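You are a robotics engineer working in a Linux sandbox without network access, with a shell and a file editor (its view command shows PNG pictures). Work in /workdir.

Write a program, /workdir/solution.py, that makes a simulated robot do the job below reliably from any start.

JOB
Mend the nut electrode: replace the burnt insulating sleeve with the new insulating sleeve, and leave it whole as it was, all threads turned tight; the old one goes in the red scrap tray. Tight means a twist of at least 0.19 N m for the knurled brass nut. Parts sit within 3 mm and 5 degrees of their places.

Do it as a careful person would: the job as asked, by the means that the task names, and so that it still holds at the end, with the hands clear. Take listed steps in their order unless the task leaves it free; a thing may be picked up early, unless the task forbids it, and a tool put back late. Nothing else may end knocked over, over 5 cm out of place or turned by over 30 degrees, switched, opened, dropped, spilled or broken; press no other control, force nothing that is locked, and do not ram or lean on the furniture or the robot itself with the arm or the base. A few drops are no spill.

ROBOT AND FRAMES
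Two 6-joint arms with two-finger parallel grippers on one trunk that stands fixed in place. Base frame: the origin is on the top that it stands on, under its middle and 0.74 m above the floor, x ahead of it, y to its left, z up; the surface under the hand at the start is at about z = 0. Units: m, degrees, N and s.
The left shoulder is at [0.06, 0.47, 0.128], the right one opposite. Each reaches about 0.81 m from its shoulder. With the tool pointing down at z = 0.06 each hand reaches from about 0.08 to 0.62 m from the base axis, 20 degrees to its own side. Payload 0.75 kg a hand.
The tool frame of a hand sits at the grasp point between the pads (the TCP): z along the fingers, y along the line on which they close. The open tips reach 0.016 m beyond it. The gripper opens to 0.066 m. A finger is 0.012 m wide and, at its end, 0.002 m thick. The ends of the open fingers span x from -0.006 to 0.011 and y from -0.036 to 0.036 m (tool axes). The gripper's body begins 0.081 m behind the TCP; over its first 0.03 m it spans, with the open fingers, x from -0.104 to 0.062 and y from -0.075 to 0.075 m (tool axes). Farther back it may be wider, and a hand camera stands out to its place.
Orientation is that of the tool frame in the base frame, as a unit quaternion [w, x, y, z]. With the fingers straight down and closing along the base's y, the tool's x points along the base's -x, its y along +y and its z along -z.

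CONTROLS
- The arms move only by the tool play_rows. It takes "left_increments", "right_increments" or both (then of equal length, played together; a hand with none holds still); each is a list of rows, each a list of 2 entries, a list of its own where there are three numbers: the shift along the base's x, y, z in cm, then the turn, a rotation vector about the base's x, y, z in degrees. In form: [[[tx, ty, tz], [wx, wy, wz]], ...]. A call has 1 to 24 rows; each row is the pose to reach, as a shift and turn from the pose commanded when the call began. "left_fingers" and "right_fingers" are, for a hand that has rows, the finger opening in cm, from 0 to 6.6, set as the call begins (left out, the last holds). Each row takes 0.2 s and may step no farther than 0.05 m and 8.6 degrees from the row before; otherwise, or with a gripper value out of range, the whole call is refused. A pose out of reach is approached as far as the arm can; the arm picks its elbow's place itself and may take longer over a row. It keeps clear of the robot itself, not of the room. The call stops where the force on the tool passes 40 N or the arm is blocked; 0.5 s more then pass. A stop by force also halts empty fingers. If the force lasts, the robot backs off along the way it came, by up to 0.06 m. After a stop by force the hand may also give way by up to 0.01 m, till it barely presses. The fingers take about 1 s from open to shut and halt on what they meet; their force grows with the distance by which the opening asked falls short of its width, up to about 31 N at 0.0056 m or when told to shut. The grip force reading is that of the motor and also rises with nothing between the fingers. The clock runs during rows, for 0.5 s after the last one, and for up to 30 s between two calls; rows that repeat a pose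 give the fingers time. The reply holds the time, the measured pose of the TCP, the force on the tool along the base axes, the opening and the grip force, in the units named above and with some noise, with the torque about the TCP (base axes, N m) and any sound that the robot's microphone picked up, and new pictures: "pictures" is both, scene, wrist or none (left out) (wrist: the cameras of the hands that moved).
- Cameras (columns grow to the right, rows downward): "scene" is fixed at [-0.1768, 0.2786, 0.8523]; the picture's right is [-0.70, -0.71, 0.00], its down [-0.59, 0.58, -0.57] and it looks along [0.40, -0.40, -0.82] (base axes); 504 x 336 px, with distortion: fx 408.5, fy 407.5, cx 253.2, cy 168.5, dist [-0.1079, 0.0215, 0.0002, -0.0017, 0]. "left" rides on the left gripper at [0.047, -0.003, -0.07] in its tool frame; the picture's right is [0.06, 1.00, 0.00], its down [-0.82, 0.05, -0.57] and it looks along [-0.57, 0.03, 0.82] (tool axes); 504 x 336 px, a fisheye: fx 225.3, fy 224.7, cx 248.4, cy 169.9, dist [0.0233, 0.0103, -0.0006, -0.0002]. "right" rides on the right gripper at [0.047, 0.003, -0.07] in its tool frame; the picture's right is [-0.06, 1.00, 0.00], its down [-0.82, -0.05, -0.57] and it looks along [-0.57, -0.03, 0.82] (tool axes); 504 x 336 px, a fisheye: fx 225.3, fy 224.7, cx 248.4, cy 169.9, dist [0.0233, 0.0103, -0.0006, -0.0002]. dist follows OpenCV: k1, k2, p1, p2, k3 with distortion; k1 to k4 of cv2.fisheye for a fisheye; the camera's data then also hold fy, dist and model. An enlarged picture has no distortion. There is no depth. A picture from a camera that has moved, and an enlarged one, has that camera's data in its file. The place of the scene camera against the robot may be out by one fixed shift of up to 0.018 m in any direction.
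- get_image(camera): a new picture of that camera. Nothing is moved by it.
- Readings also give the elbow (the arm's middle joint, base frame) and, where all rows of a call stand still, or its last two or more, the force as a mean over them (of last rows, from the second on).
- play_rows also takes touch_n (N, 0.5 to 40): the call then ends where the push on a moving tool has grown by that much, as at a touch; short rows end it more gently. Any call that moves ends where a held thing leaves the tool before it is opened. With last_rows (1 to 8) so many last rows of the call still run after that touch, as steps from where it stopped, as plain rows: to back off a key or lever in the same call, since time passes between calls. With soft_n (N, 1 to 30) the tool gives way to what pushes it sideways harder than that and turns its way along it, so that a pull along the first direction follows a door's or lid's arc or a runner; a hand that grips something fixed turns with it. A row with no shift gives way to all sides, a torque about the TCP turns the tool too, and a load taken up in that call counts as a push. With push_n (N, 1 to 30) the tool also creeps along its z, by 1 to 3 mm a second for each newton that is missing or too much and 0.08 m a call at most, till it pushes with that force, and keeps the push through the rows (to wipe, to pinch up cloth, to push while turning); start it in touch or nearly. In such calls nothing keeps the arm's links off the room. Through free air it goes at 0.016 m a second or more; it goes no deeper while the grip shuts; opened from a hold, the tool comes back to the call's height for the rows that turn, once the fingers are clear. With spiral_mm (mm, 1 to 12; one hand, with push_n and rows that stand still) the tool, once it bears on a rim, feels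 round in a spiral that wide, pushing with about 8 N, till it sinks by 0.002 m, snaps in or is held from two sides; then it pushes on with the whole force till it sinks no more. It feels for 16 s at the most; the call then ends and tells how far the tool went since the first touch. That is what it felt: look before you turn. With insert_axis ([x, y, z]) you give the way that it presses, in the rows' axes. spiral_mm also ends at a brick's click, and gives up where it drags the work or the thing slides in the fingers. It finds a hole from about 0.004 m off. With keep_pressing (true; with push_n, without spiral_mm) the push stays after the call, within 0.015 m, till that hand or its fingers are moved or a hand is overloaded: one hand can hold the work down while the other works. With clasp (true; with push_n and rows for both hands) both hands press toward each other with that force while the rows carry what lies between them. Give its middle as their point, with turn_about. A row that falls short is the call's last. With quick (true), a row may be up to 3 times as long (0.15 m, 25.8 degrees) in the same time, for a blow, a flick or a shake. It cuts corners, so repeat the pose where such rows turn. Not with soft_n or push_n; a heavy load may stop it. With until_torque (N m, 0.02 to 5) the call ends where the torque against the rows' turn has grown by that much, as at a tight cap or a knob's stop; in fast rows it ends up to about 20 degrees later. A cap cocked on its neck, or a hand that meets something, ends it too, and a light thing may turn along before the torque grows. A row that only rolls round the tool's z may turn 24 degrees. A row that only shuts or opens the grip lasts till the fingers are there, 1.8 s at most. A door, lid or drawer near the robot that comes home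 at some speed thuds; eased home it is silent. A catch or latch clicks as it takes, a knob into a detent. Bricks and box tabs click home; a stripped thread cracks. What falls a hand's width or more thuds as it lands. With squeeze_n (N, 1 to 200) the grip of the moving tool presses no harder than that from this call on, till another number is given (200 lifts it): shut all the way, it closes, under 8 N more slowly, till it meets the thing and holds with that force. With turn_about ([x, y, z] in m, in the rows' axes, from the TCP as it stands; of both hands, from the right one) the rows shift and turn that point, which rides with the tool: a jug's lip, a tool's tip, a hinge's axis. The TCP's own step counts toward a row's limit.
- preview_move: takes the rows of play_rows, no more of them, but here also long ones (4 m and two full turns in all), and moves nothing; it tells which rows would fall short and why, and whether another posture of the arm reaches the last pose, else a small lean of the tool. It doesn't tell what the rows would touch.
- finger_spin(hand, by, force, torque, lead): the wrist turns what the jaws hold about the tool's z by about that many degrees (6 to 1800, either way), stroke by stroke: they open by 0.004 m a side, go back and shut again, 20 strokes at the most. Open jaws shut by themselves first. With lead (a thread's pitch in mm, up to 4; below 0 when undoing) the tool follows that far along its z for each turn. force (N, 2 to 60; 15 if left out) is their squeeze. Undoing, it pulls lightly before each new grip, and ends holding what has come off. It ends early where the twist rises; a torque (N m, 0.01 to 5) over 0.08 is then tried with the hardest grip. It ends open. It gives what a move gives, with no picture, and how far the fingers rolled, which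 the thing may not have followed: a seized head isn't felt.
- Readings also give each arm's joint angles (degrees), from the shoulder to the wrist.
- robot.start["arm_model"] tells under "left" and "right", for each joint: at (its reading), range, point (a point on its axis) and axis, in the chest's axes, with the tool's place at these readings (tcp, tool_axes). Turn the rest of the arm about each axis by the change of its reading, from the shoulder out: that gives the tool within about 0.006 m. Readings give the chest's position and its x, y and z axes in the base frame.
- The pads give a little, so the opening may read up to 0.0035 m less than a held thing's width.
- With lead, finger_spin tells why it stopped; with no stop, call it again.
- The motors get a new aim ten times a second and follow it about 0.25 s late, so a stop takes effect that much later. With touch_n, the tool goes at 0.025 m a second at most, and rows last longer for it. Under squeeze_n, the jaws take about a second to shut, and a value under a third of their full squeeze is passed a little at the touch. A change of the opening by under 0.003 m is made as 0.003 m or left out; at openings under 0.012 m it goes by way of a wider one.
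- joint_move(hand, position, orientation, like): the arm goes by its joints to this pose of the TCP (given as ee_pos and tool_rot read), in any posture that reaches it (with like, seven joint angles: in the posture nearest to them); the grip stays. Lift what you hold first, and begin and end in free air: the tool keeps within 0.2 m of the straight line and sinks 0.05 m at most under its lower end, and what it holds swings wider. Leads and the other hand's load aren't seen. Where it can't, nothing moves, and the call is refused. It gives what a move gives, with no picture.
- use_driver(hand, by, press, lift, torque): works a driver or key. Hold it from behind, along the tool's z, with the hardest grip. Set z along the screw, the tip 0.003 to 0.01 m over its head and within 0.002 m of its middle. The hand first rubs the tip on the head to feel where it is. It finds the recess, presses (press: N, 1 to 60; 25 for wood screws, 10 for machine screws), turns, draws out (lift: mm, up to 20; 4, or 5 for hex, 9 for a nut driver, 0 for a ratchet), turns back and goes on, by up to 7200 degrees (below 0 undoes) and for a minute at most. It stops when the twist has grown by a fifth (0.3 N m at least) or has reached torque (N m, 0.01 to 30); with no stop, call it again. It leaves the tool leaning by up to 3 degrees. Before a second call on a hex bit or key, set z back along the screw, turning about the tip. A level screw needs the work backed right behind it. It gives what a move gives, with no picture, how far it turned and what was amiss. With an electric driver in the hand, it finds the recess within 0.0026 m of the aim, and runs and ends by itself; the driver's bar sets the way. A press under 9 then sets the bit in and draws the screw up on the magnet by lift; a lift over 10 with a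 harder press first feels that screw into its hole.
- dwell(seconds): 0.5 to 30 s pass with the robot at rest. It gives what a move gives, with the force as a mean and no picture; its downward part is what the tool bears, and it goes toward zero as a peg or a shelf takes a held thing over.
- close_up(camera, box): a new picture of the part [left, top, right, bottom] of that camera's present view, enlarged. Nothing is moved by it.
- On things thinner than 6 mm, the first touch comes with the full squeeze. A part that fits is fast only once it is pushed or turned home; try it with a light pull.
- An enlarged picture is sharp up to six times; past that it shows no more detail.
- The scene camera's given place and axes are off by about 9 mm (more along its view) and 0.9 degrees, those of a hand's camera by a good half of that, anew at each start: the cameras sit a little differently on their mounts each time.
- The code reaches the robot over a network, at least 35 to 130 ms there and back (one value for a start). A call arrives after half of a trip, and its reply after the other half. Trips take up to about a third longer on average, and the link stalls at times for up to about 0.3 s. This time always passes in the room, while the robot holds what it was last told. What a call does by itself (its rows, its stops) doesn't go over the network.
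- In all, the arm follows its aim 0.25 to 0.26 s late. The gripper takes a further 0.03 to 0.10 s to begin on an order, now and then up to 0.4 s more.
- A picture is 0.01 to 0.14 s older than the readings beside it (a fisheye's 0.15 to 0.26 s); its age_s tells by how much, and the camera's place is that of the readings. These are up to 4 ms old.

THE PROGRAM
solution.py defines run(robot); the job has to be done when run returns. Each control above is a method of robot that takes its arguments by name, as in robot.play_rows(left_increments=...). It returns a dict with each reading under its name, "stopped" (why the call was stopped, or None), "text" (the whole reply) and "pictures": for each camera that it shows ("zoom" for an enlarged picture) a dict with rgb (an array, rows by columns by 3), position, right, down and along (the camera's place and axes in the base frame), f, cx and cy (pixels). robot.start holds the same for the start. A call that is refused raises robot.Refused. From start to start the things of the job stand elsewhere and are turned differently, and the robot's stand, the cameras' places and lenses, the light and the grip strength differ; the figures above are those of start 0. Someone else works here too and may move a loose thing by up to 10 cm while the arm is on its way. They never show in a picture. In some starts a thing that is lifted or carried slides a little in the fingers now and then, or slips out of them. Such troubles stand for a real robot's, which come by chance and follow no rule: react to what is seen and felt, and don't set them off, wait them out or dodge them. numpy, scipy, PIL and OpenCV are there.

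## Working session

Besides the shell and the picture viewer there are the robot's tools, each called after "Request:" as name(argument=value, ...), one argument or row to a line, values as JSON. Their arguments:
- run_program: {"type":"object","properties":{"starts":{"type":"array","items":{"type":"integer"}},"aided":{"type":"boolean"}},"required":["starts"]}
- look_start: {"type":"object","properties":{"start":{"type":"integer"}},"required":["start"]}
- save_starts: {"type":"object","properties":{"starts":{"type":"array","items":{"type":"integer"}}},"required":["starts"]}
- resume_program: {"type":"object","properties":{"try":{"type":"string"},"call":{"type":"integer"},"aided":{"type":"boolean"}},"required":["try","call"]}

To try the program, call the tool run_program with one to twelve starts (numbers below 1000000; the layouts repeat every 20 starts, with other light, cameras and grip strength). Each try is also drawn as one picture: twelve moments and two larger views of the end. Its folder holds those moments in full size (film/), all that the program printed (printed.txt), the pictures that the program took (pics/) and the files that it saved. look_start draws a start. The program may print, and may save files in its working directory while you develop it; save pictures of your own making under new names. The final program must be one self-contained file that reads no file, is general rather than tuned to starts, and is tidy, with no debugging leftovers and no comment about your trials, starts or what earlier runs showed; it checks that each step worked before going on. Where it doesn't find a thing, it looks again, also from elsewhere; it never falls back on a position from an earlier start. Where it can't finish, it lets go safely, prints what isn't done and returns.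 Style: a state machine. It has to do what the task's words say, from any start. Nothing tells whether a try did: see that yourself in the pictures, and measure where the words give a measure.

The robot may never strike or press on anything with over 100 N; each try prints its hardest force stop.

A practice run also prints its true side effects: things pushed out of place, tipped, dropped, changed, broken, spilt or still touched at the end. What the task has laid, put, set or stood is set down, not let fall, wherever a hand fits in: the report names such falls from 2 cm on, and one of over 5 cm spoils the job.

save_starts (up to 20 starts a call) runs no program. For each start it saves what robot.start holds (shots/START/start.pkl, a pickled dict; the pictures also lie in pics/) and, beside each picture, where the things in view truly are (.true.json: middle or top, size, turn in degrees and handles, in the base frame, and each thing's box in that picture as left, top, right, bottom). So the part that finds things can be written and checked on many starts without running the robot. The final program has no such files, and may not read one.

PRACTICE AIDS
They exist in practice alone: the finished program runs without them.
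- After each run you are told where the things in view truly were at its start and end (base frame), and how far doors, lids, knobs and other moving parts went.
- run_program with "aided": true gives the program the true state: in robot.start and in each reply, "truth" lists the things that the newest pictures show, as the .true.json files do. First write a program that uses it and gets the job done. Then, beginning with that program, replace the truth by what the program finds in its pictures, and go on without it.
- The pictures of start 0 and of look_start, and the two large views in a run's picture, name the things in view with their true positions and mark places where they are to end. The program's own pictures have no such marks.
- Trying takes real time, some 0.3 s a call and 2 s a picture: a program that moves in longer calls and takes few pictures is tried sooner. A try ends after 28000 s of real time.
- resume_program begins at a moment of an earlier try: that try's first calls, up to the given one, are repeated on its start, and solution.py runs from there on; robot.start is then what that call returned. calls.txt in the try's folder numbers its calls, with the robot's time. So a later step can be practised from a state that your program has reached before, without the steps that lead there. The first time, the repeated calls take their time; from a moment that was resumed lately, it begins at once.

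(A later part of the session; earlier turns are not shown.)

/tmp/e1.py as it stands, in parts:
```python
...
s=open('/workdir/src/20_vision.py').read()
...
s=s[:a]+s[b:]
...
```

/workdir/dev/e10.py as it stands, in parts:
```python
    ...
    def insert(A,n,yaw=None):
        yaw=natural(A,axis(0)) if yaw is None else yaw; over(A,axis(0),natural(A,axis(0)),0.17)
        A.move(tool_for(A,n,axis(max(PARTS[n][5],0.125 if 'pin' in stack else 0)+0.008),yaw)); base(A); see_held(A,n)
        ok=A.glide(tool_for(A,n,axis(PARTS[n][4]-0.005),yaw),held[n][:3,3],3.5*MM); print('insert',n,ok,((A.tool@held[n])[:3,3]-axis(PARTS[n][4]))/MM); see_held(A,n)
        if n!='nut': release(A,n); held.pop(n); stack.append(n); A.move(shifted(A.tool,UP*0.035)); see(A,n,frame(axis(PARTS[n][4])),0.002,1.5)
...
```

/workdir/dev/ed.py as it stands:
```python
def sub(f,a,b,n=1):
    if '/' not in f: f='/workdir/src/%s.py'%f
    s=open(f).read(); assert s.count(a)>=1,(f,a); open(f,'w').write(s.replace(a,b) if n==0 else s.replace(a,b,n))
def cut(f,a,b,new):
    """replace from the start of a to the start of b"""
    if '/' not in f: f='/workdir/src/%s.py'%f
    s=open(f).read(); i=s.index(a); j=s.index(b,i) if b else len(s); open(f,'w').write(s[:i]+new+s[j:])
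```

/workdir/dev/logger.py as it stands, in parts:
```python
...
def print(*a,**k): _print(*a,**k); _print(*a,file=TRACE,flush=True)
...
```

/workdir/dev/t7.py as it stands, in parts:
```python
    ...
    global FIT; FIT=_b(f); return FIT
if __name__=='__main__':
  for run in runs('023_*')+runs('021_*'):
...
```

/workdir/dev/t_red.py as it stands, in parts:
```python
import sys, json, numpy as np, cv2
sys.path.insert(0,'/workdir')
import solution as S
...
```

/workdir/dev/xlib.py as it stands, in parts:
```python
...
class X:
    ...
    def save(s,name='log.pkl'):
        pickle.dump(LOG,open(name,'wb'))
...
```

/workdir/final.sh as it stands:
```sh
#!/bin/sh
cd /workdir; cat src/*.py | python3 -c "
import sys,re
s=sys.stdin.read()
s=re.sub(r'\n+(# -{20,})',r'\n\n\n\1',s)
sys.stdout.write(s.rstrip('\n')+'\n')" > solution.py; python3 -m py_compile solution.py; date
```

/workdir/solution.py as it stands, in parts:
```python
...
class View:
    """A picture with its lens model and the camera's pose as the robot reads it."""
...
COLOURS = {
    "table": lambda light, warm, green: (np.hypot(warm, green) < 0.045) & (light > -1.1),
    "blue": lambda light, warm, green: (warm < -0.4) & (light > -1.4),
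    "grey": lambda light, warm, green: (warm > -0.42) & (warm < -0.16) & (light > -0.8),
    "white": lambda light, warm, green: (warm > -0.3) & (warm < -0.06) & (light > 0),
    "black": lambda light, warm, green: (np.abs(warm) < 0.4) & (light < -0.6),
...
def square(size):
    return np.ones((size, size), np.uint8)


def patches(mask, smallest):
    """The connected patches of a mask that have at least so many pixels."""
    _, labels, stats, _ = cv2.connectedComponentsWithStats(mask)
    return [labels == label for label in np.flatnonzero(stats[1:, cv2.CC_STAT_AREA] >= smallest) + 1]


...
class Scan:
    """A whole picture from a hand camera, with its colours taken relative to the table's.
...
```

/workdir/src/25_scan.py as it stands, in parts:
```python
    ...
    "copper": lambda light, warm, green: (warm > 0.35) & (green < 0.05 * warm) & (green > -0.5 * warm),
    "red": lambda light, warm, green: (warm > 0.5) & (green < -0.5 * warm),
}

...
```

View /tmp/m517.png

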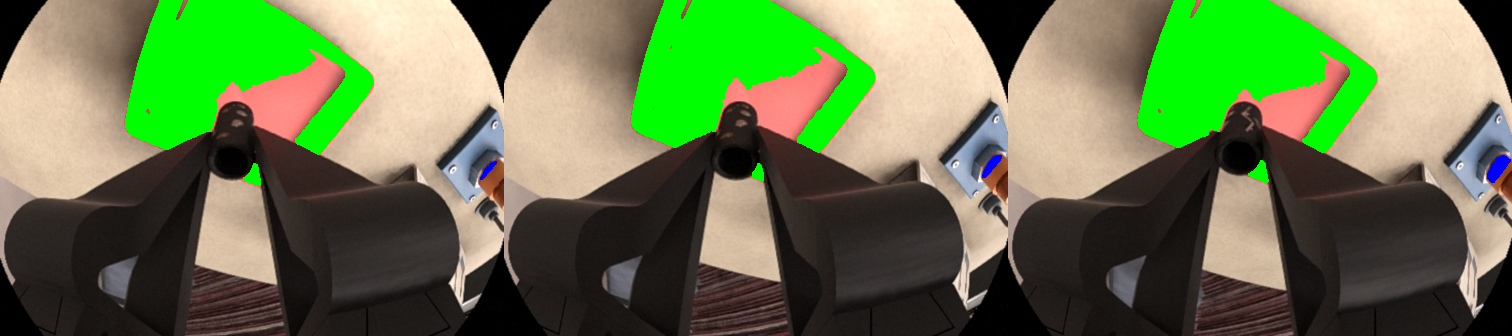

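```bash
cd /workdir && cat > dev/t_red2.py <<'EOF'
import sys, json, glob, os, numpy as np, cv2
sys.path.insert(0,'/workdir')
import solution as S
from PIL import Image
from multiprocessing import Pool
S.COLOURS['red2']=lambda light, warm, green: (green < -0.5*warm) & ((warm > 0.5) | ((green < -0.35) & (warm > 0) & (light > -0.5)))
def load(p):
    d=json.load(open(p[:-4]+'.json')); d['rgb']=np.array(Image.open(p).convert('RGB')); return S.View(d)
def one(run):
    res=[]
    for side in ('left','right'):
        t=None
        for p in sorted(glob.glob(f'{run}/pics/*_{side}.png'), key=lambda p:int(os.path.basename(p).split('_')[0]))[1:]:
            v=load(p); s=S.Scan(v,v.pose,t); t=s.tint
            a,b=s.masks['red']>0,s.masks['red2']>0
            hull=np.zeros(a.shape,np.uint8)
            ps=S.patches(s.masks['red'],150)
            if ps:
                pts=np.argwhere(np.any(ps,0))[:,::-1].astype(np.int32)
                cv2.fillConvexPoly(hull,cv2.convexHull(pts),1)
            hull=cv2.dilate(hull,S.square(5))>0
            pink=(v.rgb[...,0]>245)&(v.rgb[...,1]<215)&(np.abs(v.rgb[...,1].astype(int)-v.rgb[...,2])<14)&hull
            res.append((p,int((b&~a&hull).sum()),int((b&~a&~hull).sum()),int((pink&~b).sum())))
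    return res
if __name__=='__main__':
    runs=sorted(glob.glob('runs/03[678]_*')+glob.glob('runs/04[78]_*'))
    with Pool(4) as P: R=sum(P.map(one,runs),[])
    print(len(R))
    for k,name in ((1,'gain'),(2,'outside'),(3,'still missed')):
        print(name)
        for r in sorted(R,key=lambda r:-r[k])[:10]: print('  ',r)
EOF
nproc; time python3 dev/t_red2.py
```

```text
2
1221
gain
   ('runs/048_start517/pics/333_right.png', 5182, 0, 0)
   ('runs/048_start517/pics/344_right.png', 5042, 0, 0)
   ('runs/048_start510/pics/321_right.png', 3982, 0, 0)
   ('runs/048_start517/pics/385_right.png', 3647, 0, 0)
   ('runs/048_start517/pics/397_right.png', 3626, 0, 0)
   ('runs/036_start230/pics/331_right.png', 3208, 0, 0)
   ('runs/048_start512/pics/357_right.png', 3202, 0, 0)
   ('runs/037_start261/pics/330_right.png', 3143, 0, 0)
   ('runs/036_start224/pics/313_right.png', 3059, 4, 0)
   ('runs/048_start501/pics/326_right.png', 2977, 0, 0)
outside
   ('runs/036_start223/pics/026_left.png', 45, 679, 0)
   ('runs/036_start223/pics/017_left.png', 49, 602, 0)
   ('runs/047_start413/pics/055_right.png', 64, 457, 0)
   ('runs/037_start253/pics/055_right.png', 52, 425, 0)
   ('runs/047_start433/pics/047_right.png', 61, 420, 0)
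   ('runs/036_start226/pics/055_right.png', 147, 308, 0)
   ('runs/037_start233/pics/055_right.png', 61, 295, 0)
   ('runs/047_start433/pics/059_right.png', 55, 262, 0)
   ('runs/036_start225/pics/017_left.png', 67, 241, 0)
   ('runs/047_start413/pics/033_left.png', 77, 236, 0)
still missed
   ('runs/036_start223/pics/091_left.png', 0, 0, 159)
   ('runs/038_start306/pics/356_left.png', 6, 0, 134)
   ('runs/048_start511/pics/277_left.png', 13, 48, 133)
   ('runs/048_start517/pics/369_right.png', 11, 0, 92)
   ('runs/038_start315/pics/091_left.png', 8, 0, 88)
   ('runs/037_start272/pics/426_left.png', 23, 0, 85)
   ('runs/036_start223/pics/677_left.png', 27, 0, 70)
   ('runs/038_start300/pics/094_left.png', 7, 0, 68)
   ('runs/037_start272/pics/473_left.png', 0, 0, 48)
   ('runs/037_start272/pics/092_left.png', 3, 0, 37)
real	0m58.386s
user	1m54.818s
sys	0m0.633s
```

```bash
cd /workdir && cat > dev/t_red3.py <<'EOF'
import sys, glob, os, numpy as np
sys.path.insert(0,'/workdir/dev')
from t_red2 import *
L=['runs/036_start223/pics/026_left.png','runs/047_start413/pics/055_right.png','runs/036_start226/pics/055_right.png','runs/036_start225/pics/017_left.png','runs/048_start517/pics/333_right.png','runs/048_start510/pics/321_right.png']
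out=[]
for p in L:
    side=p.split('_')[-1][:-4]
    f=sorted(glob.glob(os.path.dirname(p)+f'/*_{side}.png'), key=lambda p:int(os.path.basename(p).split('_')[0]))[1]
    v=load(f); t=S.Scan(v,v.pose).tint
    v=load(p); s=S.Scan(v,v.pose,t); a,b=s.masks['red']>0,s.masks['red2']>0
    im=v.rgb.copy(); im[b&~a]=(0,255,255); out.append(im)
Image.fromarray(np.vstack([np.hstack(out[:3]),np.hstack(out[3:])])).save('/tmp/m517.png')
EOF
python3 dev/t_red3.py
```

```text
(no output)
```

View /tmp/m517.png

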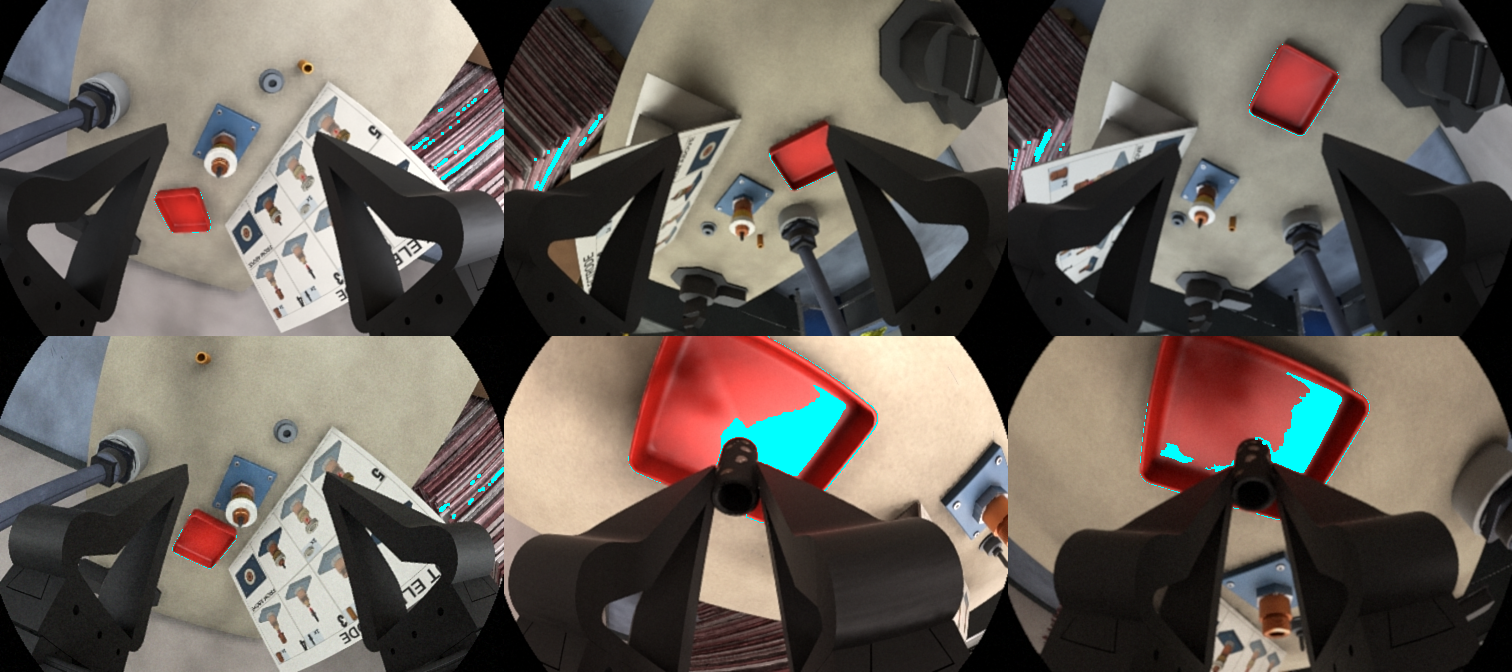

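```bash
cd /workdir && cat > dev/t_red4.py <<'EOF'
import sys, glob, os, numpy as np
sys.path.insert(0,'/workdir/dev')
from t_red2 import *
keep={}
def spy(l,w,g):
    keep['s']=(l,w,g); return l>9
S.COLOURS['spy']=spy
L=['runs/036_start223/pics/026_left.png','runs/047_start413/pics/055_right.png','runs/036_start226/pics/055_right.png','runs/048_start517/pics/333_right.png','runs/048_start510/pics/321_right.png','runs/036_start230/pics/331_right.png','runs/048_start512/pics/357_right.png','runs/037_start261/pics/330_right.png','runs/036_start224/pics/313_right.png','runs/048_start501/pics/326_right.png']
for p in L:
    side=p.split('_')[-1][:-4]
    f=sorted(glob.glob(os.path.dirname(p)+f'/*_{side}.png'), key=lambda p:int(os.path.basename(p).split('_')[0]))[1]
    v=load(f); t=S.Scan(v,v.pose).tint
    v=load(p); s=S.Scan(v,v.pose,t); a,b=s.masks['red']>0,s.masks['red2']>0
    m=cv2.morphologyEx((b&~a).astype(np.uint8),cv2.MORPH_OPEN,S.square(3))>0
    print(p,[np.percentile(x[m],[1,50,99]).round(2).tolist() for x in keep['s']])
EOF
python3 dev/t_red4.py
```

```text
runs/036_start223/pics/026_left.png [[-0.5, -0.33, -0.07], [0.06, 0.17, 0.23], [-0.56, -0.48, -0.35]]
runs/047_start413/pics/055_right.png [[-0.47, -0.31, -0.05], [0.05, 0.11, 0.18], [-0.49, -0.41, -0.35]]
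runs/036_start226/pics/055_right.png [[-0.49, -0.36, -0.09], [0.05, 0.14, 0.22], [-0.53, -0.45, -0.35]]
runs/048_start517/pics/333_right.png [[-0.47, -0.17, -0.11], [0.33, 0.42, 0.5], [-0.75, -0.67, -0.59]]
runs/048_start510/pics/321_right.png [[-0.49, -0.2, -0.1], [0.33, 0.45, 0.5], [-0.72, -0.66, -0.56]]
runs/036_start230/pics/331_right.png [[-0.48, -0.23, -0.14], [0.34, 0.45, 0.5], [-0.72, -0.67, -0.57]]
runs/048_start512/pics/357_right.png [[-0.92, -0.17, -0.04], [0.31, 0.43, 0.55], [-0.72, -0.66, -0.55]]
runs/037_start261/pics/330_right.png [[-0.49, -0.18, -0.07], [0.33, 0.45, 0.51], [-0.73, -0.67, -0.56]]
runs/036_start224/pics/313_right.png [[-0.49, -0.18, -0.11], [0.3, 0.43, 0.5], [-0.73, -0.66, -0.54]]
runs/048_start501/pics/326_right.png [[-0.47, -0.18, -0.14], [0.31, 0.43, 0.5], [-0.73, -0.65, -0.54]]
```

```bash
cd /workdir && sed -i "s/^S.COLOURS\['red2'\]=.*/S.COLOURS['red2']=lambda light, warm, green: (warm > 0.22) \& (green < -np.maximum(0.5 * warm, 0.4))/" dev/t_red2.py && sed -i "s/int((pink&~b).sum())/int((a\&~b).sum())/; s/still missed/lost/" dev/t_red2.py && python3 dev/t_red2.py
```

```text
1221
gain
   ('runs/048_start517/pics/333_right.png', 6333, 0, 0)
   ('runs/048_start517/pics/344_right.png', 6152, 0, 0)
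   ('runs/048_start510/pics/321_right.png', 4969, 13, 14)
   ('runs/048_start517/pics/385_right.png', 4756, 0, 0)
   ('runs/048_start517/pics/397_right.png', 4665, 0, 0)
   ('runs/036_start230/pics/331_right.png', 4325, 27, 0)
   ('runs/037_start261/pics/330_right.png', 3934, 0, 17)
   ('runs/048_start517/pics/447_right.png', 3923, 0, 0)
   ('runs/048_start512/pics/357_right.png', 3922, 0, 9)
   ('runs/037_start272/pics/323_right.png', 3742, 0, 4)
outside
   ('runs/037_start233/pics/033_left.png', 62, 1061, 0)
   ('runs/047_start413/pics/033_left.png', 74, 1040, 0)
   ('runs/047_start433/pics/033_left.png', 68, 1005, 0)
   ('runs/047_start433/pics/059_right.png', 76, 913, 1)
   ('runs/047_start433/pics/061_right.png', 49, 913, 1)
   ('runs/047_start413/pics/057_right.png', 45, 874, 0)
   ('runs/047_start413/pics/055_right.png', 89, 863, 0)
   ('runs/037_start253/pics/033_left.png', 80, 855, 0)
   ('runs/047_start433/pics/047_right.png', 89, 840, 0)
   ('runs/037_start233/pics/055_right.png', 82, 831, 3)
lost
   ('runs/048_start514/pics/237_right.png', 163, 147, 54)
   ('runs/048_start514/pics/683_right.png', 0, 0, 31)
   ('runs/036_start229/pics/718_right.png', 134, 16, 24)
   ('runs/036_start229/pics/055_right.png', 103, 22, 23)
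   ('runs/036_start225/pics/043_right.png', 487, 0, 22)
   ('runs/038_start309/pics/727_right.png', 129, 22, 20)
   ('runs/038_start318/pics/055_right.png', 100, 24, 20)
   ('runs/047_start414/pics/055_right.png', 89, 30, 20)
   ('runs/048_start514/pics/052_right.png', 166, 9, 19)
   ('runs/047_start409/pics/768_right.png', 119, 30, 18)
```

```bash
cd /workdir && sed -i "s/^S.COLOURS\['red2'\]=.*/S.COLOURS['red2']=lambda light, warm, green: (warm > np.where(light > -0.6, 0.22, 0.5)) \& (green < -np.maximum(0.5 * warm, 0.4))/" dev/t_red2.py && python3 dev/t_red2.py
```

```text
1221
gain
   ('runs/048_start517/pics/333_right.png', 5286, 0, 0)
   ('runs/048_start517/pics/344_right.png', 5155, 0, 0)
   ('runs/048_start510/pics/321_right.png', 4053, 0, 14)
   ('runs/048_start517/pics/385_right.png', 3833, 0, 0)
   ('runs/048_start517/pics/397_right.png', 3805, 0, 0)
   ('runs/048_start512/pics/357_right.png', 3304, 0, 9)
   ('runs/036_start230/pics/331_right.png', 3287, 0, 0)
   ('runs/037_start261/pics/330_right.png', 3237, 0, 17)
   ('runs/036_start224/pics/313_right.png', 3109, 1, 0)
   ('runs/048_start501/pics/326_right.png', 3015, 0, 1)
outside
   ('runs/047_start413/pics/017_left.png', 0, 64, 0)
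   ('runs/047_start416/pics/269_left.png', 0, 51, 0)
   ('runs/036_start226/pics/289_left.png', 0, 49, 0)
   ('runs/047_start433/pics/420_left.png', 1, 49, 1)
   ('runs/047_start416/pics/382_left.png', 0, 44, 0)
   ('runs/038_start306/pics/286_left.png', 0, 42, 0)
   ('runs/038_start316/pics/286_left.png', 0, 41, 0)
   ('runs/048_start506/pics/293_left.png', 0, 38, 0)
   ('runs/048_start519/pics/382_left.png', 0, 36, 0)
   ('runs/038_start316/pics/390_left.png', 0, 35, 0)
lost
   ('runs/048_start514/pics/237_right.png', 121, 0, 54)
   ('runs/048_start514/pics/683_right.png', 0, 0, 31)
   ('runs/036_start229/pics/718_right.png', 92, 12, 27)
   ('runs/036_start229/pics/055_right.png', 96, 20, 24)
   ('runs/036_start225/pics/043_right.png', 470, 0, 22)
   ('runs/038_start309/pics/727_right.png', 97, 19, 20)
   ('runs/038_start318/pics/055_right.png', 64, 24, 20)
   ('runs/047_start414/pics/055_right.png', 76, 16, 20)
   ('runs/047_start416/pics/056_right.png', 100, 19, 19)
   ('runs/048_start508/pics/055_right.png', 48, 14, 19)
```

```bash
cd /workdir && python3 - <<'EOF'
import sys; sys.path.insert(0,'dev')
from ed import sub
sub('src/25_scan.py','''    "red": lambda light, warm, green: (warm > 0.5) & (green < -0.5 * warm),
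''','''    "red": lambda light, warm, green: ((warm > np.where(light > -0.6, 0.22, 0.5))
                                       & (green < -np.maximum(0.5 * warm, 0.4))),
''')
EOF
./final.sh; awk 'length>110' solution.py; diff solution.py runs/048_start517/solution.py
python3 -c "
from PIL import Image
n=['396_zoom','405_right','406_zoom','418_zoom','419_zoom','422_left','423_zoom','429_right','431_zoom','446_zoom','447_right','470_left']
ims=[Image.open(f'runs/048_start517/pics/{k}.png').convert('RGB') for k in n]
W=Image.new('RGB',(400*4,270*3))
for i,m in enumerate(ims):
    m.thumbnail((400,270)); W.paste(m,(400*(i%4),270*(i//4)))
W.save('/tmp/m517.png')
"
```

```text
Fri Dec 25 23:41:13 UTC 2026
519,520c519
<     "red": lambda light, warm, green: ((warm > np.where(light > -0.6, 0.22, 0.5))
<                                        & (green < -np.maximum(0.5 * warm, 0.4))),
---
>     "red": lambda light, warm, green: (warm > 0.5) & (green < -0.5 * warm),
```

View /tmp/m517.png

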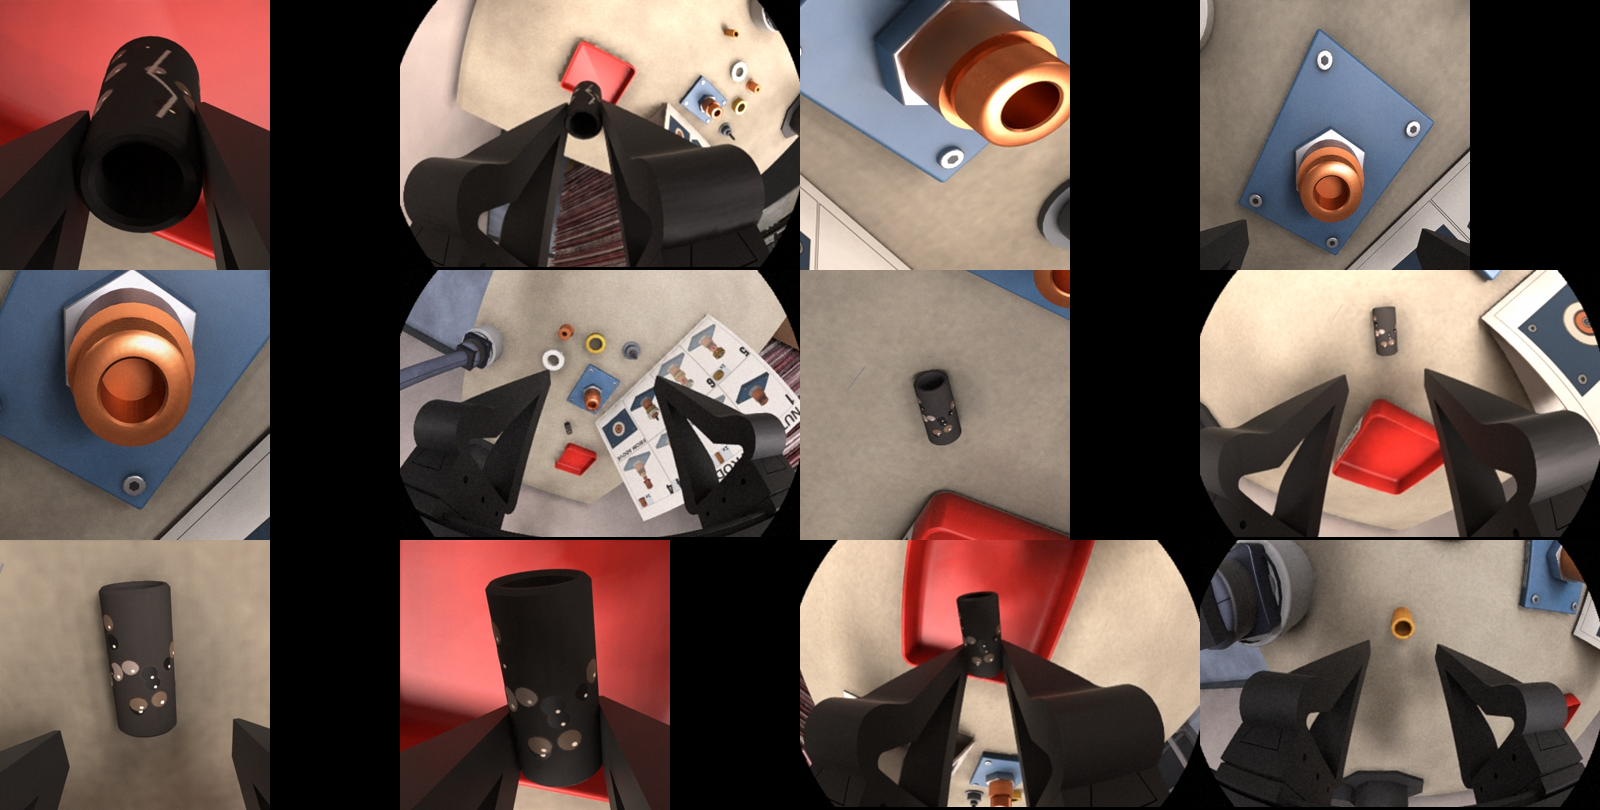

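Request:
run_program(
  starts=[537,520,522,525,529,533,535,536,538,530,532,557],
)

```text
start 537: the program ran to its end; ended at 785 s after 674 calls; force stops 0; side effects: none; picture: runs/049_start537/film.png
truly, at the start (base frame, m): new insulating sleeve middle [0.129, -0.052, 0.019], turned -131.0 degrees; black guide pin middle [0.3, 0.02, 0.096], turned -90.0 degrees; copper head middle [0.3, 0.02, 0.087], turned -90.0 degrees; white spatter ring middle [0.3, 0.02, 0.087], turned -90.0 degrees; knurled brass nut middle [0.3, 0.02, 0.07], turned -90.0 degrees; scrap top [0.39, -0.249, 0.004], turned -88.0 degrees; leaflet middle [0.484, 0.127, 0.133], turned -98.0 degrees; pin holder middle [0.32, 0.16, 0.011], turned -90.0 degrees; red scrap tray middle [0.39, -0.249, 0.015], turned -88.0 degrees
truly, at the end (base frame, m): black guide pin middle [0.301, 0.02, 0.096], turned -91.0 degrees; copper head middle [0.3, 0.02, 0.087], turned -91.0 degrees; white spatter ring middle [0.3, 0.02, 0.087], turned 123.0 degrees; knurled brass nut middle [0.3, 0.02, 0.07], turned -87.0 degrees; burnt insulating sleeve middle [0.391, -0.25, 0.023], turned -121.0 degrees; scrap top [0.39, -0.249, 0.004], turned -88.0 degrees; red scrap tray middle [0.39, -0.249, 0.015], turned -88.0 degrees; leaflet middle [0.484, 0.127, 0.133], turned -98.0 degrees; pin holder middle [0.321, 0.16, 0.011], turned -90.0 degrees
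The electrode is mended.

start 520: the program ran to its end; ended at 780 s after 716 calls; force stops 0; side effects: none; picture: runs/049_start520/film.png
truly, at the start (base frame, m): new insulating sleeve middle [0.189, 0.099, 0.019], turned -161.0 degrees; black guide pin middle [0.25, 0.02, 0.096], turned -90.0 degrees; copper head middle [0.25, 0.02, 0.087], turned -90.0 degrees; white spatter ring middle [0.25, 0.02, 0.087], turned -90.0 degrees; knurled brass nut middle [0.25, 0.02, 0.07], turned -90.0 degrees; scrap top [0.162, -0.273, 0.004], turned -72.0 degrees; leaflet middle [0.476, 0.051, 0.133], turned -93.0 degrees; pin holder middle [0.27, 0.16, 0.011], turned -90.0 degrees; red scrap tray middle [0.162, -0.273, 0.015], turned -72.0 degrees
truly, at the end (base frame, m): black guide pin middle [0.251, 0.02, 0.096], turned -97.0 degrees; copper head middle [0.25, 0.02, 0.087], turned -101.0 degrees; white spatter ring middle [0.251, 0.02, 0.087], turned -87.0 degrees; knurled brass nut middle [0.25, 0.02, 0.07], turned -125.0 degrees; burnt insulating sleeve middle [0.167, -0.251, 0.023], turned -98.0 degrees; scrap top [0.162, -0.273, 0.004], turned -72.0 degrees; pin holder middle [0.27, 0.16, 0.011], turned -90.0 degrees; red scrap tray middle [0.162, -0.273, 0.015], turned -72.0 degrees; leaflet middle [0.476, 0.051, 0.133], turned -93.0 degrees
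The electrode is mended.

start 522: the program ran to its end; ended at 839 s after 732 calls; force stops 0; side effects: none; picture: runs/049_start522/film.png
truly, at the start (base frame, m): new insulating sleeve middle [0.059, 0.12, 0.019], turned 69.0 degrees; black guide pin middle [0.25, 0.02, 0.096], turned -90.0 degrees; copper head middle [0.25, 0.02, 0.087], turned -90.0 degrees; white spatter ring middle [0.25, 0.02, 0.087], turned -90.0 degrees; knurled brass nut middle [0.25, 0.02, 0.07], turned -90.0 degrees; scrap top [0.106, -0.243, 0.004], turned -81.0 degrees; leaflet middle [0.461, 0.01, 0.133], turned -88.0 degrees; pin holder middle [0.27, 0.16, 0.011], turned -90.0 degrees; red scrap tray middle [0.106, -0.243, 0.015], turned -81.0 degrees
truly, at the end (base frame, m): black guide pin middle [0.25, 0.02, 0.096], turned -89.0 degrees; copper head middle [0.25, 0.02, 0.087], turned -13.0 degrees; white spatter ring middle [0.25, 0.021, 0.087], turned -90.0 degrees; knurled brass nut middle [0.25, 0.02, 0.07], turned -71.0 degrees; burnt insulating sleeve middle [0.105, -0.232, 0.023], turned -78.0 degrees; scrap top [0.106, -0.243, 0.004], turned -81.0 degrees; pin holder middle [0.27, 0.16, 0.011], turned -90.0 degrees; leaflet middle [0.461, 0.01, 0.133], turned -88.0 degrees
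The electrode is mended.

start 525: the program ran to its end; ended at 794 s after 674 calls; force stops 0; side effects: none; picture: runs/049_start525/film.png
truly, at the start (base frame, m): new insulating sleeve middle [0.092, 0.22, 0.019], turned 130.0 degrees; black guide pin middle [0.25, 0.02, 0.096], turned -90.0 degrees; copper head middle [0.25, 0.02, 0.087], turned -90.0 degrees; white spatter ring middle [0.25, 0.02, 0.087], turned -90.0 degrees; knurled brass nut middle [0.25, 0.02, 0.07], turned -90.0 degrees; scrap top [0.218, -0.134, 0.004], turned -98.0 degrees; leaflet middle [0.42, -0.007, 0.133], turned -94.0 degrees; pin holder middle [0.27, 0.16, 0.011], turned -90.0 degrees; red scrap tray middle [0.218, -0.134, 0.015], turned -98.0 degrees
truly, at the end (base frame, m): black guide pin middle [0.25, 0.02, 0.096], turned -87.0 degrees; copper head middle [0.25, 0.02, 0.087], turned -90.0 degrees; white spatter ring middle [0.25, 0.02, 0.087], turned -89.0 degrees; knurled brass nut middle [0.25, 0.02, 0.07], turned -87.0 degrees; burnt insulating sleeve middle [0.214, -0.132, 0.023], turned -93.0 degrees; scrap top [0.219, -0.134, 0.004], turned -98.0 degrees; pin holder middle [0.27, 0.16, 0.011], turned -90.0 degrees; red scrap tray middle [0.219, -0.134, 0.015], turned -98.0 degrees; leaflet middle [0.42, -0.007, 0.133], turned -94.0 degrees
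The electrode is mended.

start 529: the program ran to its end; ended at 794 s after 675 calls; force stops 0; side effects: none; picture: runs/049_start529/film.png
truly, at the start (base frame, m): new insulating sleeve middle [0.198, -0.083, 0.019], turned 25.0 degrees; black guide pin middle [0.25, 0.02, 0.096], turned -90.0 degrees; copper head middle [0.25, 0.02, 0.087], turned -90.0 degrees; white spatter ring middle [0.25, 0.02, 0.087], turned -90.0 degrees; knurled brass nut middle [0.25, 0.02, 0.07], turned -90.0 degrees; scrap top [0.216, -0.296, 0.004], turned -78.0 degrees; pin holder middle [0.27, 0.16, 0.011], turned -90.0 degrees; leaflet middle [0.469, -0.046, 0.133], turned -85.0 degrees; red scrap tray middle [0.216, -0.296, 0.015], turned -78.0 degrees
truly, at the end (base frame, m): black guide pin middle [0.25, 0.02, 0.096], turned -76.0 degrees; copper head middle [0.25, 0.02, 0.087], turned -86.0 degrees; white spatter ring middle [0.25, 0.02, 0.087], turned -88.0 degrees; knurled brass nut middle [0.25, 0.02, 0.07], turned -92.0 degrees; burnt insulating sleeve middle [0.22, -0.291, 0.023], turned -111.0 degrees; scrap top [0.216, -0.296, 0.004], turned -78.0 degrees; red scrap tray middle [0.216, -0.296, 0.015], turned -78.0 degrees; pin holder middle [0.27, 0.16, 0.011], turned -90.0 degrees; leaflet middle [0.469, -0.046, 0.133], turned -85.0 degrees
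The electrode is mended.

start 533: the program ran to its end; ended at 798 s after 703 calls; force stops 0; side effects: none; picture: runs/049_start533/film.png
truly, at the start (base frame, m): new insulating sleeve middle [0.035, 0.114, 0.019], turned -56.0 degrees; black guide pin middle [0.15, 0.02, 0.096], turned -90.0 degrees; copper head middle [0.15, 0.02, 0.087], turned -90.0 degrees; white spatter ring middle [0.15, 0.02, 0.087], turned -90.0 degrees; knurled brass nut middle [0.15, 0.02, 0.07], turned -90.0 degrees; scrap top [0.107, -0.156, 0.004], turned -115.0 degrees; leaflet middle [0.341, 0.07, 0.133], turned -86.0 degrees; pin holder middle [0.17, 0.16, 0.011], turned -90.0 degrees; red scrap tray middle [0.107, -0.156, 0.015], turned -115.0 degrees
truly, at the end (base frame, m): black guide pin middle [0.15, 0.02, 0.096], turned -92.0 degrees; copper head middle [0.15, 0.02, 0.087], turned -89.0 degrees; white spatter ring middle [0.15, 0.02, 0.087], turned -91.0 degrees; knurled brass nut middle [0.15, 0.02, 0.07], turned -101.0 degrees; burnt insulating sleeve middle [0.11, -0.152, 0.023], turned -90.0 degrees; scrap top [0.107, -0.156, 0.004], turned -115.0 degrees; leaflet middle [0.341, 0.07, 0.133], turned -86.0 degrees; pin holder middle [0.17, 0.16, 0.011], turned -90.0 degrees
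The electrode is mended.

start 535: the program ran to its end; ended at 791 s after 700 calls; force stops 0; side effects: none; picture: runs/049_start535/film.png
truly, at the start (base frame, m): new insulating sleeve middle [0.15, -0.052, 0.019], turned -7.0 degrees; black guide pin middle [0.25, 0.02, 0.096], turned -90.0 degrees; copper head middle [0.25, 0.02, 0.087], turned -90.0 degrees; white spatter ring middle [0.25, 0.02, 0.087], turned -90.0 degrees; knurled brass nut middle [0.25, 0.02, 0.07], turned -90.0 degrees; scrap top [0.177, -0.234, 0.004], turned -104.0 degrees; leaflet middle [0.412, -0.026, 0.133], turned -88.0 degrees; pin holder middle [0.27, 0.16, 0.011], turned -90.0 degrees; red scrap tray middle [0.177, -0.234, 0.015], turned -104.0 degrees
truly, at the end (base frame, m): black guide pin middle [0.25, 0.02, 0.096], turned -90.0 degrees; copper head middle [0.249, 0.02, 0.087], turned -43.0 degrees; white spatter ring middle [0.25, 0.019, 0.087], turned -87.0 degrees; knurled brass nut middle [0.25, 0.02, 0.07], turned -93.0 degrees; burnt insulating sleeve middle [0.173, -0.233, 0.023], turned -96.0 degrees; scrap top [0.177, -0.234, 0.004], turned -104.0 degrees; pin holder middle [0.271, 0.159, 0.011], turned -90.0 degrees; red scrap tray middle [0.177, -0.234, 0.015], turned -104.0 degrees; leaflet middle [0.412, -0.026, 0.133], turned -88.0 degrees
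The electrode is mended.

start 536: the program ran to its end; ended at 826 s after 759 calls; force stops 0; side effects: none; picture: runs/049_start536/film.png
truly, at the start (base frame, m): new insulating sleeve middle [0.198, 0.091, 0.019], turned 109.0 degrees; black guide pin middle [0.25, -0.03, 0.096], turned -90.0 degrees; copper head middle [0.25, -0.03, 0.087], turned -90.0 degrees; white spatter ring middle [0.25, -0.03, 0.087], turned -90.0 degrees; knurled brass nut middle [0.25, -0.03, 0.07], turned -90.0 degrees; scrap top [0.274, -0.344, 0.004], turned -75.0 degrees; leaflet middle [0.421, 0.015, 0.133], turned -86.0 degrees; pin holder middle [0.27, 0.11, 0.011], turned -90.0 degrees; red scrap tray middle [0.274, -0.344, 0.015], turned -75.0 degrees
truly, at the end (base frame, m): new insulating sleeve middle [0.25, -0.03, 0.069], turned 114.0 degrees; black guide pin middle [0.25, -0.03, 0.096], turned -73.0 degrees; copper head middle [0.25, -0.03, 0.087], turned -96.0 degrees; white spatter ring middle [0.25, -0.03, 0.087], turned -99.0 degrees; knurled brass nut middle [0.25, -0.03, 0.07], turned 115.0 degrees; burnt insulating sleeve middle [0.274, -0.345, 0.023], turned -126.0 degrees; scrap top [0.274, -0.344, 0.004], turned -75.0 degrees; red scrap tray middle [0.274, -0.344, 0.015], turned -75.0 degrees; pin holder middle [0.27, 0.11, 0.011], turned -90.0 degrees; leaflet middle [0.421, 0.015, 0.133], turned -86.0 degrees
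The electrode is mended.

start 538: the program ran to its end; ended at 864 s after 693 calls; force stops 0; side effects: none; picture: runs/049_start538/film.png
truly, at the start (base frame, m): new insulating sleeve middle [0.195, 0.114, 0.019], turned -115.0 degrees; black guide pin middle [0.3, -0.03, 0.096], turned -90.0 degrees; copper head middle [0.3, -0.03, 0.087], turned -90.0 degrees; white spatter ring middle [0.3, -0.03, 0.087], turned -90.0 degrees; knurled brass nut middle [0.3, -0.03, 0.07], turned -90.0 degrees; scrap top [0.17, -0.26, 0.004], turned -95.0 degrees; pin holder middle [0.32, 0.11, 0.011], turned -90.0 degrees; leaflet middle [0.524, -0.07, 0.133], turned -98.0 degrees; red scrap tray middle [0.17, -0.26, 0.015], turned -95.0 degrees
truly, at the end (base frame, m): new insulating sleeve middle [0.3, -0.03, 0.069], turned -112.0 degrees; black guide pin middle [0.3, -0.03, 0.096], turned -89.0 degrees; copper head middle [0.3, -0.03, 0.087], turned -144.0 degrees; white spatter ring middle [0.301, -0.03, 0.087], turned -92.0 degrees; knurled brass nut middle [0.3, -0.03, 0.07], turned -98.0 degrees; burnt insulating sleeve middle [0.164, -0.247, 0.023], turned -83.0 degrees; scrap top [0.17, -0.259, 0.004], turned -95.0 degrees; leaflet middle [0.524, -0.07, 0.133], turned -98.0 degrees; red scrap tray middle [0.17, -0.259, 0.015], turned -95.0 degrees; pin holder middle [0.32, 0.109, 0.011], turned -90.0 degrees
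pick_up: the copper head isn't where it should be
The electrode is mended.

start 530: the program ran to its end; ended at 776 s after 671 calls; force stops 0; side effects: none; picture: runs/049_start530/film.png
truly, at the start (base frame, m): new insulating sleeve middle [0.145, 0.088, 0.019], turned 96.0 degrees; black guide pin middle [0.3, 0.02, 0.096], turned -90.0 degrees; copper head middle [0.3, 0.02, 0.087], turned -90.0 degrees; white spatter ring middle [0.3, 0.02, 0.087], turned -90.0 degrees; knurled brass nut middle [0.3, 0.02, 0.07], turned -90.0 degrees; scrap top [0.216, -0.177, 0.004], turned -52.0 degrees; red scrap tray middle [0.216, -0.177, 0.015], turned -52.0 degrees; leaflet middle [0.491, 0.119, 0.133], turned -99.0 degrees; pin holder middle [0.32, 0.16, 0.011], turned -90.0 degrees
truly, at the end (base frame, m): black guide pin middle [0.3, 0.02, 0.096], turned -89.0 degrees; copper head middle [0.3, 0.02, 0.087], turned -90.0 degrees; white spatter ring middle [0.3, 0.02, 0.087], turned 62.0 degrees; knurled brass nut middle [0.3, 0.02, 0.07], turned -86.0 degrees; burnt insulating sleeve middle [0.214, -0.175, 0.023], turned -90.0 degrees; scrap top [0.216, -0.177, 0.004], turned -52.0 degrees; leaflet middle [0.491, 0.119, 0.133], turned -99.0 degrees; pin holder middle [0.32, 0.16, 0.011], turned -90.0 degrees; red scrap tray middle [0.216, -0.177, 0.015], turned -52.0 degrees
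The electrode is mended.

start 532: the program ran to its end; ended at 815 s after 678 calls; force stops 0; side effects: none; picture: runs/049_start532/film.png
truly, at the start (base frame, m): new insulating sleeve middle [0.327, 0.039, 0.019], turned 58.0 degrees; black guide pin middle [0.25, 0.02, 0.096], turned -90.0 degrees; copper head middle [0.25, 0.02, 0.087], turned -90.0 degrees; white spatter ring middle [0.25, 0.02, 0.087], turned -90.0 degrees; knurled brass nut middle [0.25, 0.02, 0.07], turned -90.0 degrees; scrap top [0.272, -0.207, 0.004], turned -96.0 degrees; leaflet middle [0.479, 0.115, 0.133], turned -86.0 degrees; red scrap tray middle [0.272, -0.207, 0.015], turned -96.0 degrees; pin holder middle [0.27, 0.16, 0.011], turned -90.0 degrees
truly, at the end (base frame, m): black guide pin middle [0.251, 0.02, 0.096], turned -91.0 degrees; copper head middle [0.25, 0.02, 0.087], turned -88.0 degrees; white spatter ring middle [0.25, 0.02, 0.087], turned -92.0 degrees; knurled brass nut middle [0.25, 0.02, 0.07], turned -108.0 degrees; burnt insulating sleeve middle [0.271, -0.207, 0.023], turned -111.0 degrees; scrap top [0.272, -0.207, 0.004], turned -96.0 degrees; leaflet middle [0.479, 0.115, 0.133], turned -86.0 degrees; red scrap tray middle [0.272, -0.207, 0.015], turned -96.0 degrees; pin holder middle [0.271, 0.161, 0.011], turned -90.0 degrees
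The electrode is mended.

start 557: the program ran to its end; ended at 815 s after 687 calls; force stops 0; side effects: none; picture: runs/049_start557/film.png
truly, at the start (base frame, m): new insulating sleeve middle [0.129, -0.052, 0.019], turned -131.0 degrees; black guide pin middle [0.3, 0.02, 0.096], turned -90.0 degrees; copper head middle [0.3, 0.02, 0.087], turned -90.0 degrees; white spatter ring middle [0.3, 0.02, 0.087], turned -90.0 degrees; knurled brass nut middle [0.3, 0.02, 0.07], turned -90.0 degrees; scrap top [0.39, -0.249, 0.004], turned -88.0 degrees; pin holder middle [0.32, 0.16, 0.011], turned -90.0 degrees; leaflet middle [0.484, 0.127, 0.133], turned -98.0 degrees; red scrap tray middle [0.39, -0.249, 0.015], turned -88.0 degrees
truly, at the end (base frame, m): black guide pin middle [0.299, 0.02, 0.096], turned -92.0 degrees; copper head middle [0.299, 0.02, 0.087], turned -45.0 degrees; white spatter ring middle [0.3, 0.02, 0.087], turned -89.0 degrees; knurled brass nut middle [0.3, 0.02, 0.07], turned -80.0 degrees; burnt insulating sleeve middle [0.391, -0.25, 0.023], turned -131.0 degrees; scrap top [0.39, -0.249, 0.004], turned -88.0 degrees; red scrap tray middle [0.39, -0.249, 0.015], turned -88.0 degrees; leaflet middle [0.484, 0.127, 0.133], turned -98.0 degrees; pin holder middle [0.32, 0.16, 0.011], turned -90.0 degrees
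The electrode is mended.
```

```bash
cd /workdir && ls dev; ls runs/049_start538/film; cat dev/st.py | head -40; ls runs/049_start537/pics | grep png | tail -n +58 | tr '\n' ' '
```

```text
after.sh
c1.py
c2.py
c3.py
c4.py
c5.py
calls.py
common.py
e1.py
e10.py
e11.py
e12.py
e2.py
e3.py
e4.py
e5.py
e6.py
e7.py
e8.py
e9.py
ed.py
h1.py
j1.py
j2.py
j3.py
l1.py
l2.py
l3.py
logger.py
m1.py
m2.py
n1.py
n2.py
obs.py
old
pick.py
res.py
s1.py
s2.py
s3.py
s4.py
s5.py
s6.py
show.py
st.py
t1.py
t2.py
t3.py
t4.py
t5.py
t6.py
t7.py
t8.py
t_red.py
t_red2.py
t_red3.py
t_red4.py
tr.sh
u1.py
u2.py
u3.py
u4.py
v1.py
v2.py
v3.py
v4.py
w1.py
w2.py
w3.py
w4.py
w5.py
w6.py
wk.py
x_drop.py
x_giveup.py
x_survey.py
x_torque.py
x_trunk.py
xlib.py
00_0s.png
01_42s.png
02_84s.png
03_108s.png
04_154s.png
05_219s.png
06_301s.png
07_414s.png
08_567s.png
09_663s.png
10_775s.png
11_864s.png
import re,sys,glob,collections,numpy as np
S=collections.defaultdict(list); wide=[]
for f in sorted(glob.glob('/workdir/runs/%s/trace.txt'%sys.argv[1])):
    st=''
    for l in open(f):
        m=re.match(r'\s*(\d+) == (\w+)',l)
        if m: st=m[2]
        m=re.match(r'\s*(\d+)\s+(NOT )?see (\w+ \w+) (held)? ?(-?\d\.\d\d)(\(\S+\))? (n\d+)?',l)
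        if m:
            if not m[2]: S[m[3],m[4] or ''].append((float(m[5]),f.split('/')[-2][-3:]+':'+m[1],st))
            if m[7] and int(m[7][1:])>12 and st!='search': wide.append((f.split('/')[-2][-3:],m[1],st,m[3],m[5]))
        m=re.match(r'\s*(\d+)\s+(plate|fingers) \w+ (\d\.\d\d)',l)
        if m: S[m[2],''].append((float(m[3]),f.split('/')[-2][-3:]+':'+m[1],st))
        if 'WIGGLE' in l: wide.append((f.split('/')[-2][-3:],l.strip()))
for k,v in sorted(S.items()):
    v.sort(); print(k,len(v),'med',v[len(v)//2][0],v[:3])
print(wide)
334_right.png 356_left.png 358_zoom.png 371_zoom.png 372_zoom.png 390_zoom.png 393_left.png 395_zoom.png 411_zoom.png 416_zoom.png 417_zoom.png 431_zoom.png 434_left.png 436_zoom.png 450_zoom.png 451_zoom.png 480_zoom.png 484_left.png 486_zoom.png 499_zoom.png 500_zoom.png 528_zoom.png 530_zoom.png 531_zoom.png 678_zoom.png 679_zoom.png 683_left.png 685_zoom.png 696_zoom.png 697_zoom.png 718_zoom.png 724_right.png 725_zoom.png 
```

View /workdir/runs/049_start538/film.png

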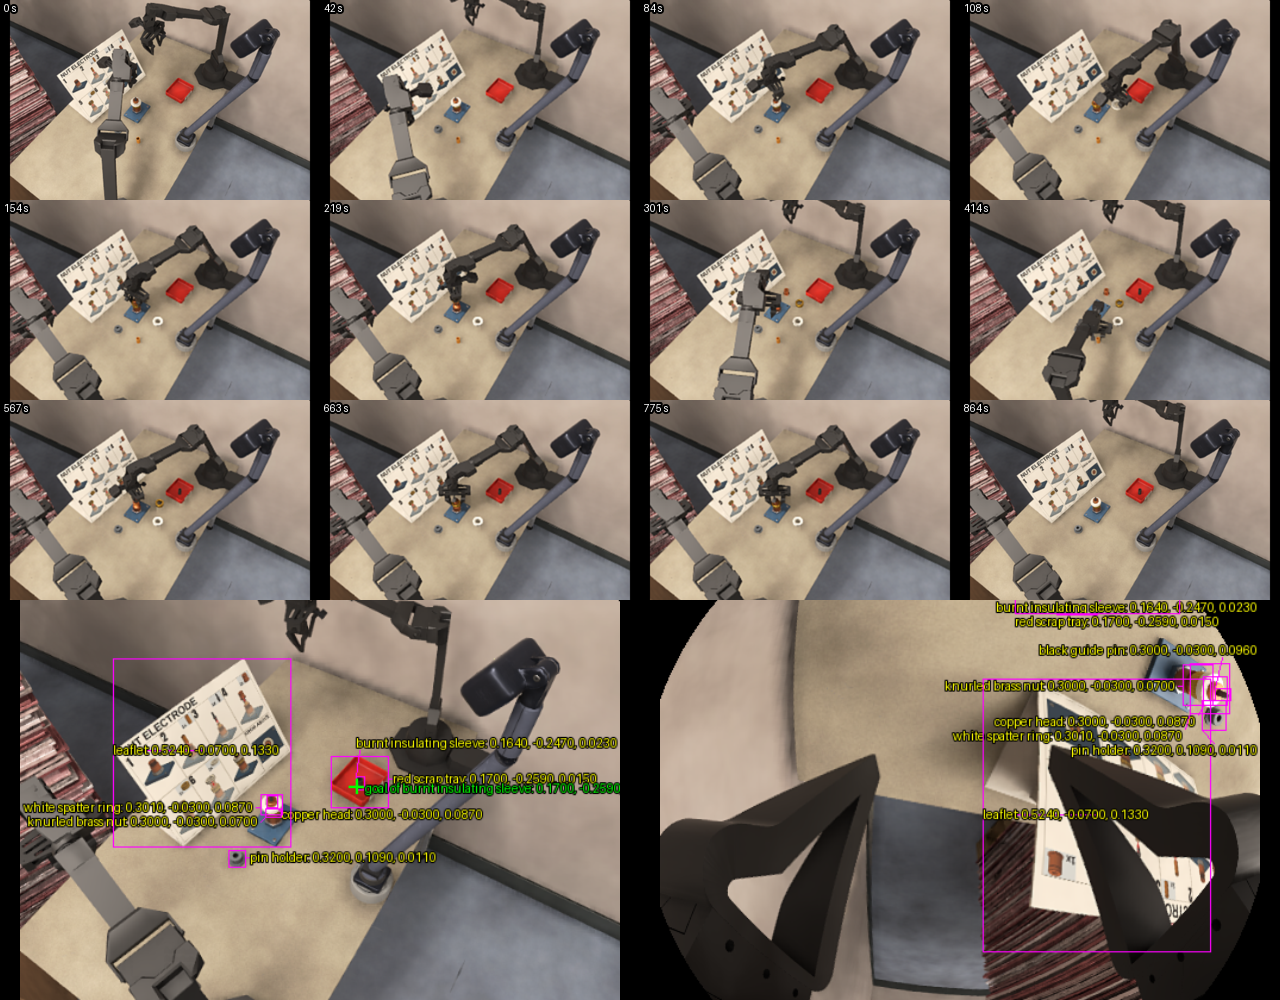

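```bash
cd /workdir && cat > dev/endmont.py <<'EOF'
import sys,glob,os,numpy as np
from PIL import Image, ImageDraw
runs=sorted(glob.glob(f'/workdir/runs/{sys.argv[1]}_*'))
S=130
W=Image.new('RGB',(S*len(runs),S*4+14))
for i,r in enumerate(runs):
    P=sorted(glob.glob(r+'/pics/*.png'),key=lambda p:int(os.path.basename(p).split('_')[0]))
    whole=[k for k,p in enumerate(P) if 'zoom' not in p and 'scene' not in p]
    def red(p):
        a=np.array(Image.open(p).convert('RGB')).astype(int)[40:110,200:270]; return ((a[...,0]>a[...,1]*1.6)&(a[...,0]>100)&(abs(a[...,1]-a[...,2])<20)).sum()
    t=max((k for k in whole if k>20 and k<len(P)-15),key=lambda k:red(P[k]))
    nxt=[k for k in whole if k>t]
    a=nxt[1]-1
    last=max(k for k in whole if 'zoom' in P[k-1] and k<len(P))
    tail=[k for k in whole if k>len(P)-6]
    ring=tail[0]-1
    nut=max(k for k in whole if k<ring)-1
    for j,k in enumerate((a,nut,ring,len(P)-1)):
        m=Image.open(P[k]).convert('RGB'); m.thumbnail((S,S),Image.LANCZOS); W.paste(m,(S*i,14+S*j))
    ImageDraw.Draw(W).text((S*i+3,1),r[-3:])
W.save('/tmp/end.png')
EOF
python3 dev/endmont.py 049; ls runs/049_start538/pics | grep png | tail -n +66 | head -30 | tr '\n' ' '
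```

```text
402_zoom.png 403_zoom.png 419_zoom.png 424_right.png 425_zoom.png 426_zoom.png 428_zoom.png 429_zoom.png 436_zoom.png 437_zoom.png 440_right.png 441_zoom.png 443_right.png 444_zoom.png 446_zoom.png 460_zoom.png 461_zoom.png 487_zoom.png 491_right.png 492_zoom.png 493_zoom.png 495_zoom.png 509_zoom.png 510_zoom.png 535_zoom.png 537_zoom.png 538_zoom.png 697_zoom.png 698_zoom.png 702_right.png 
```

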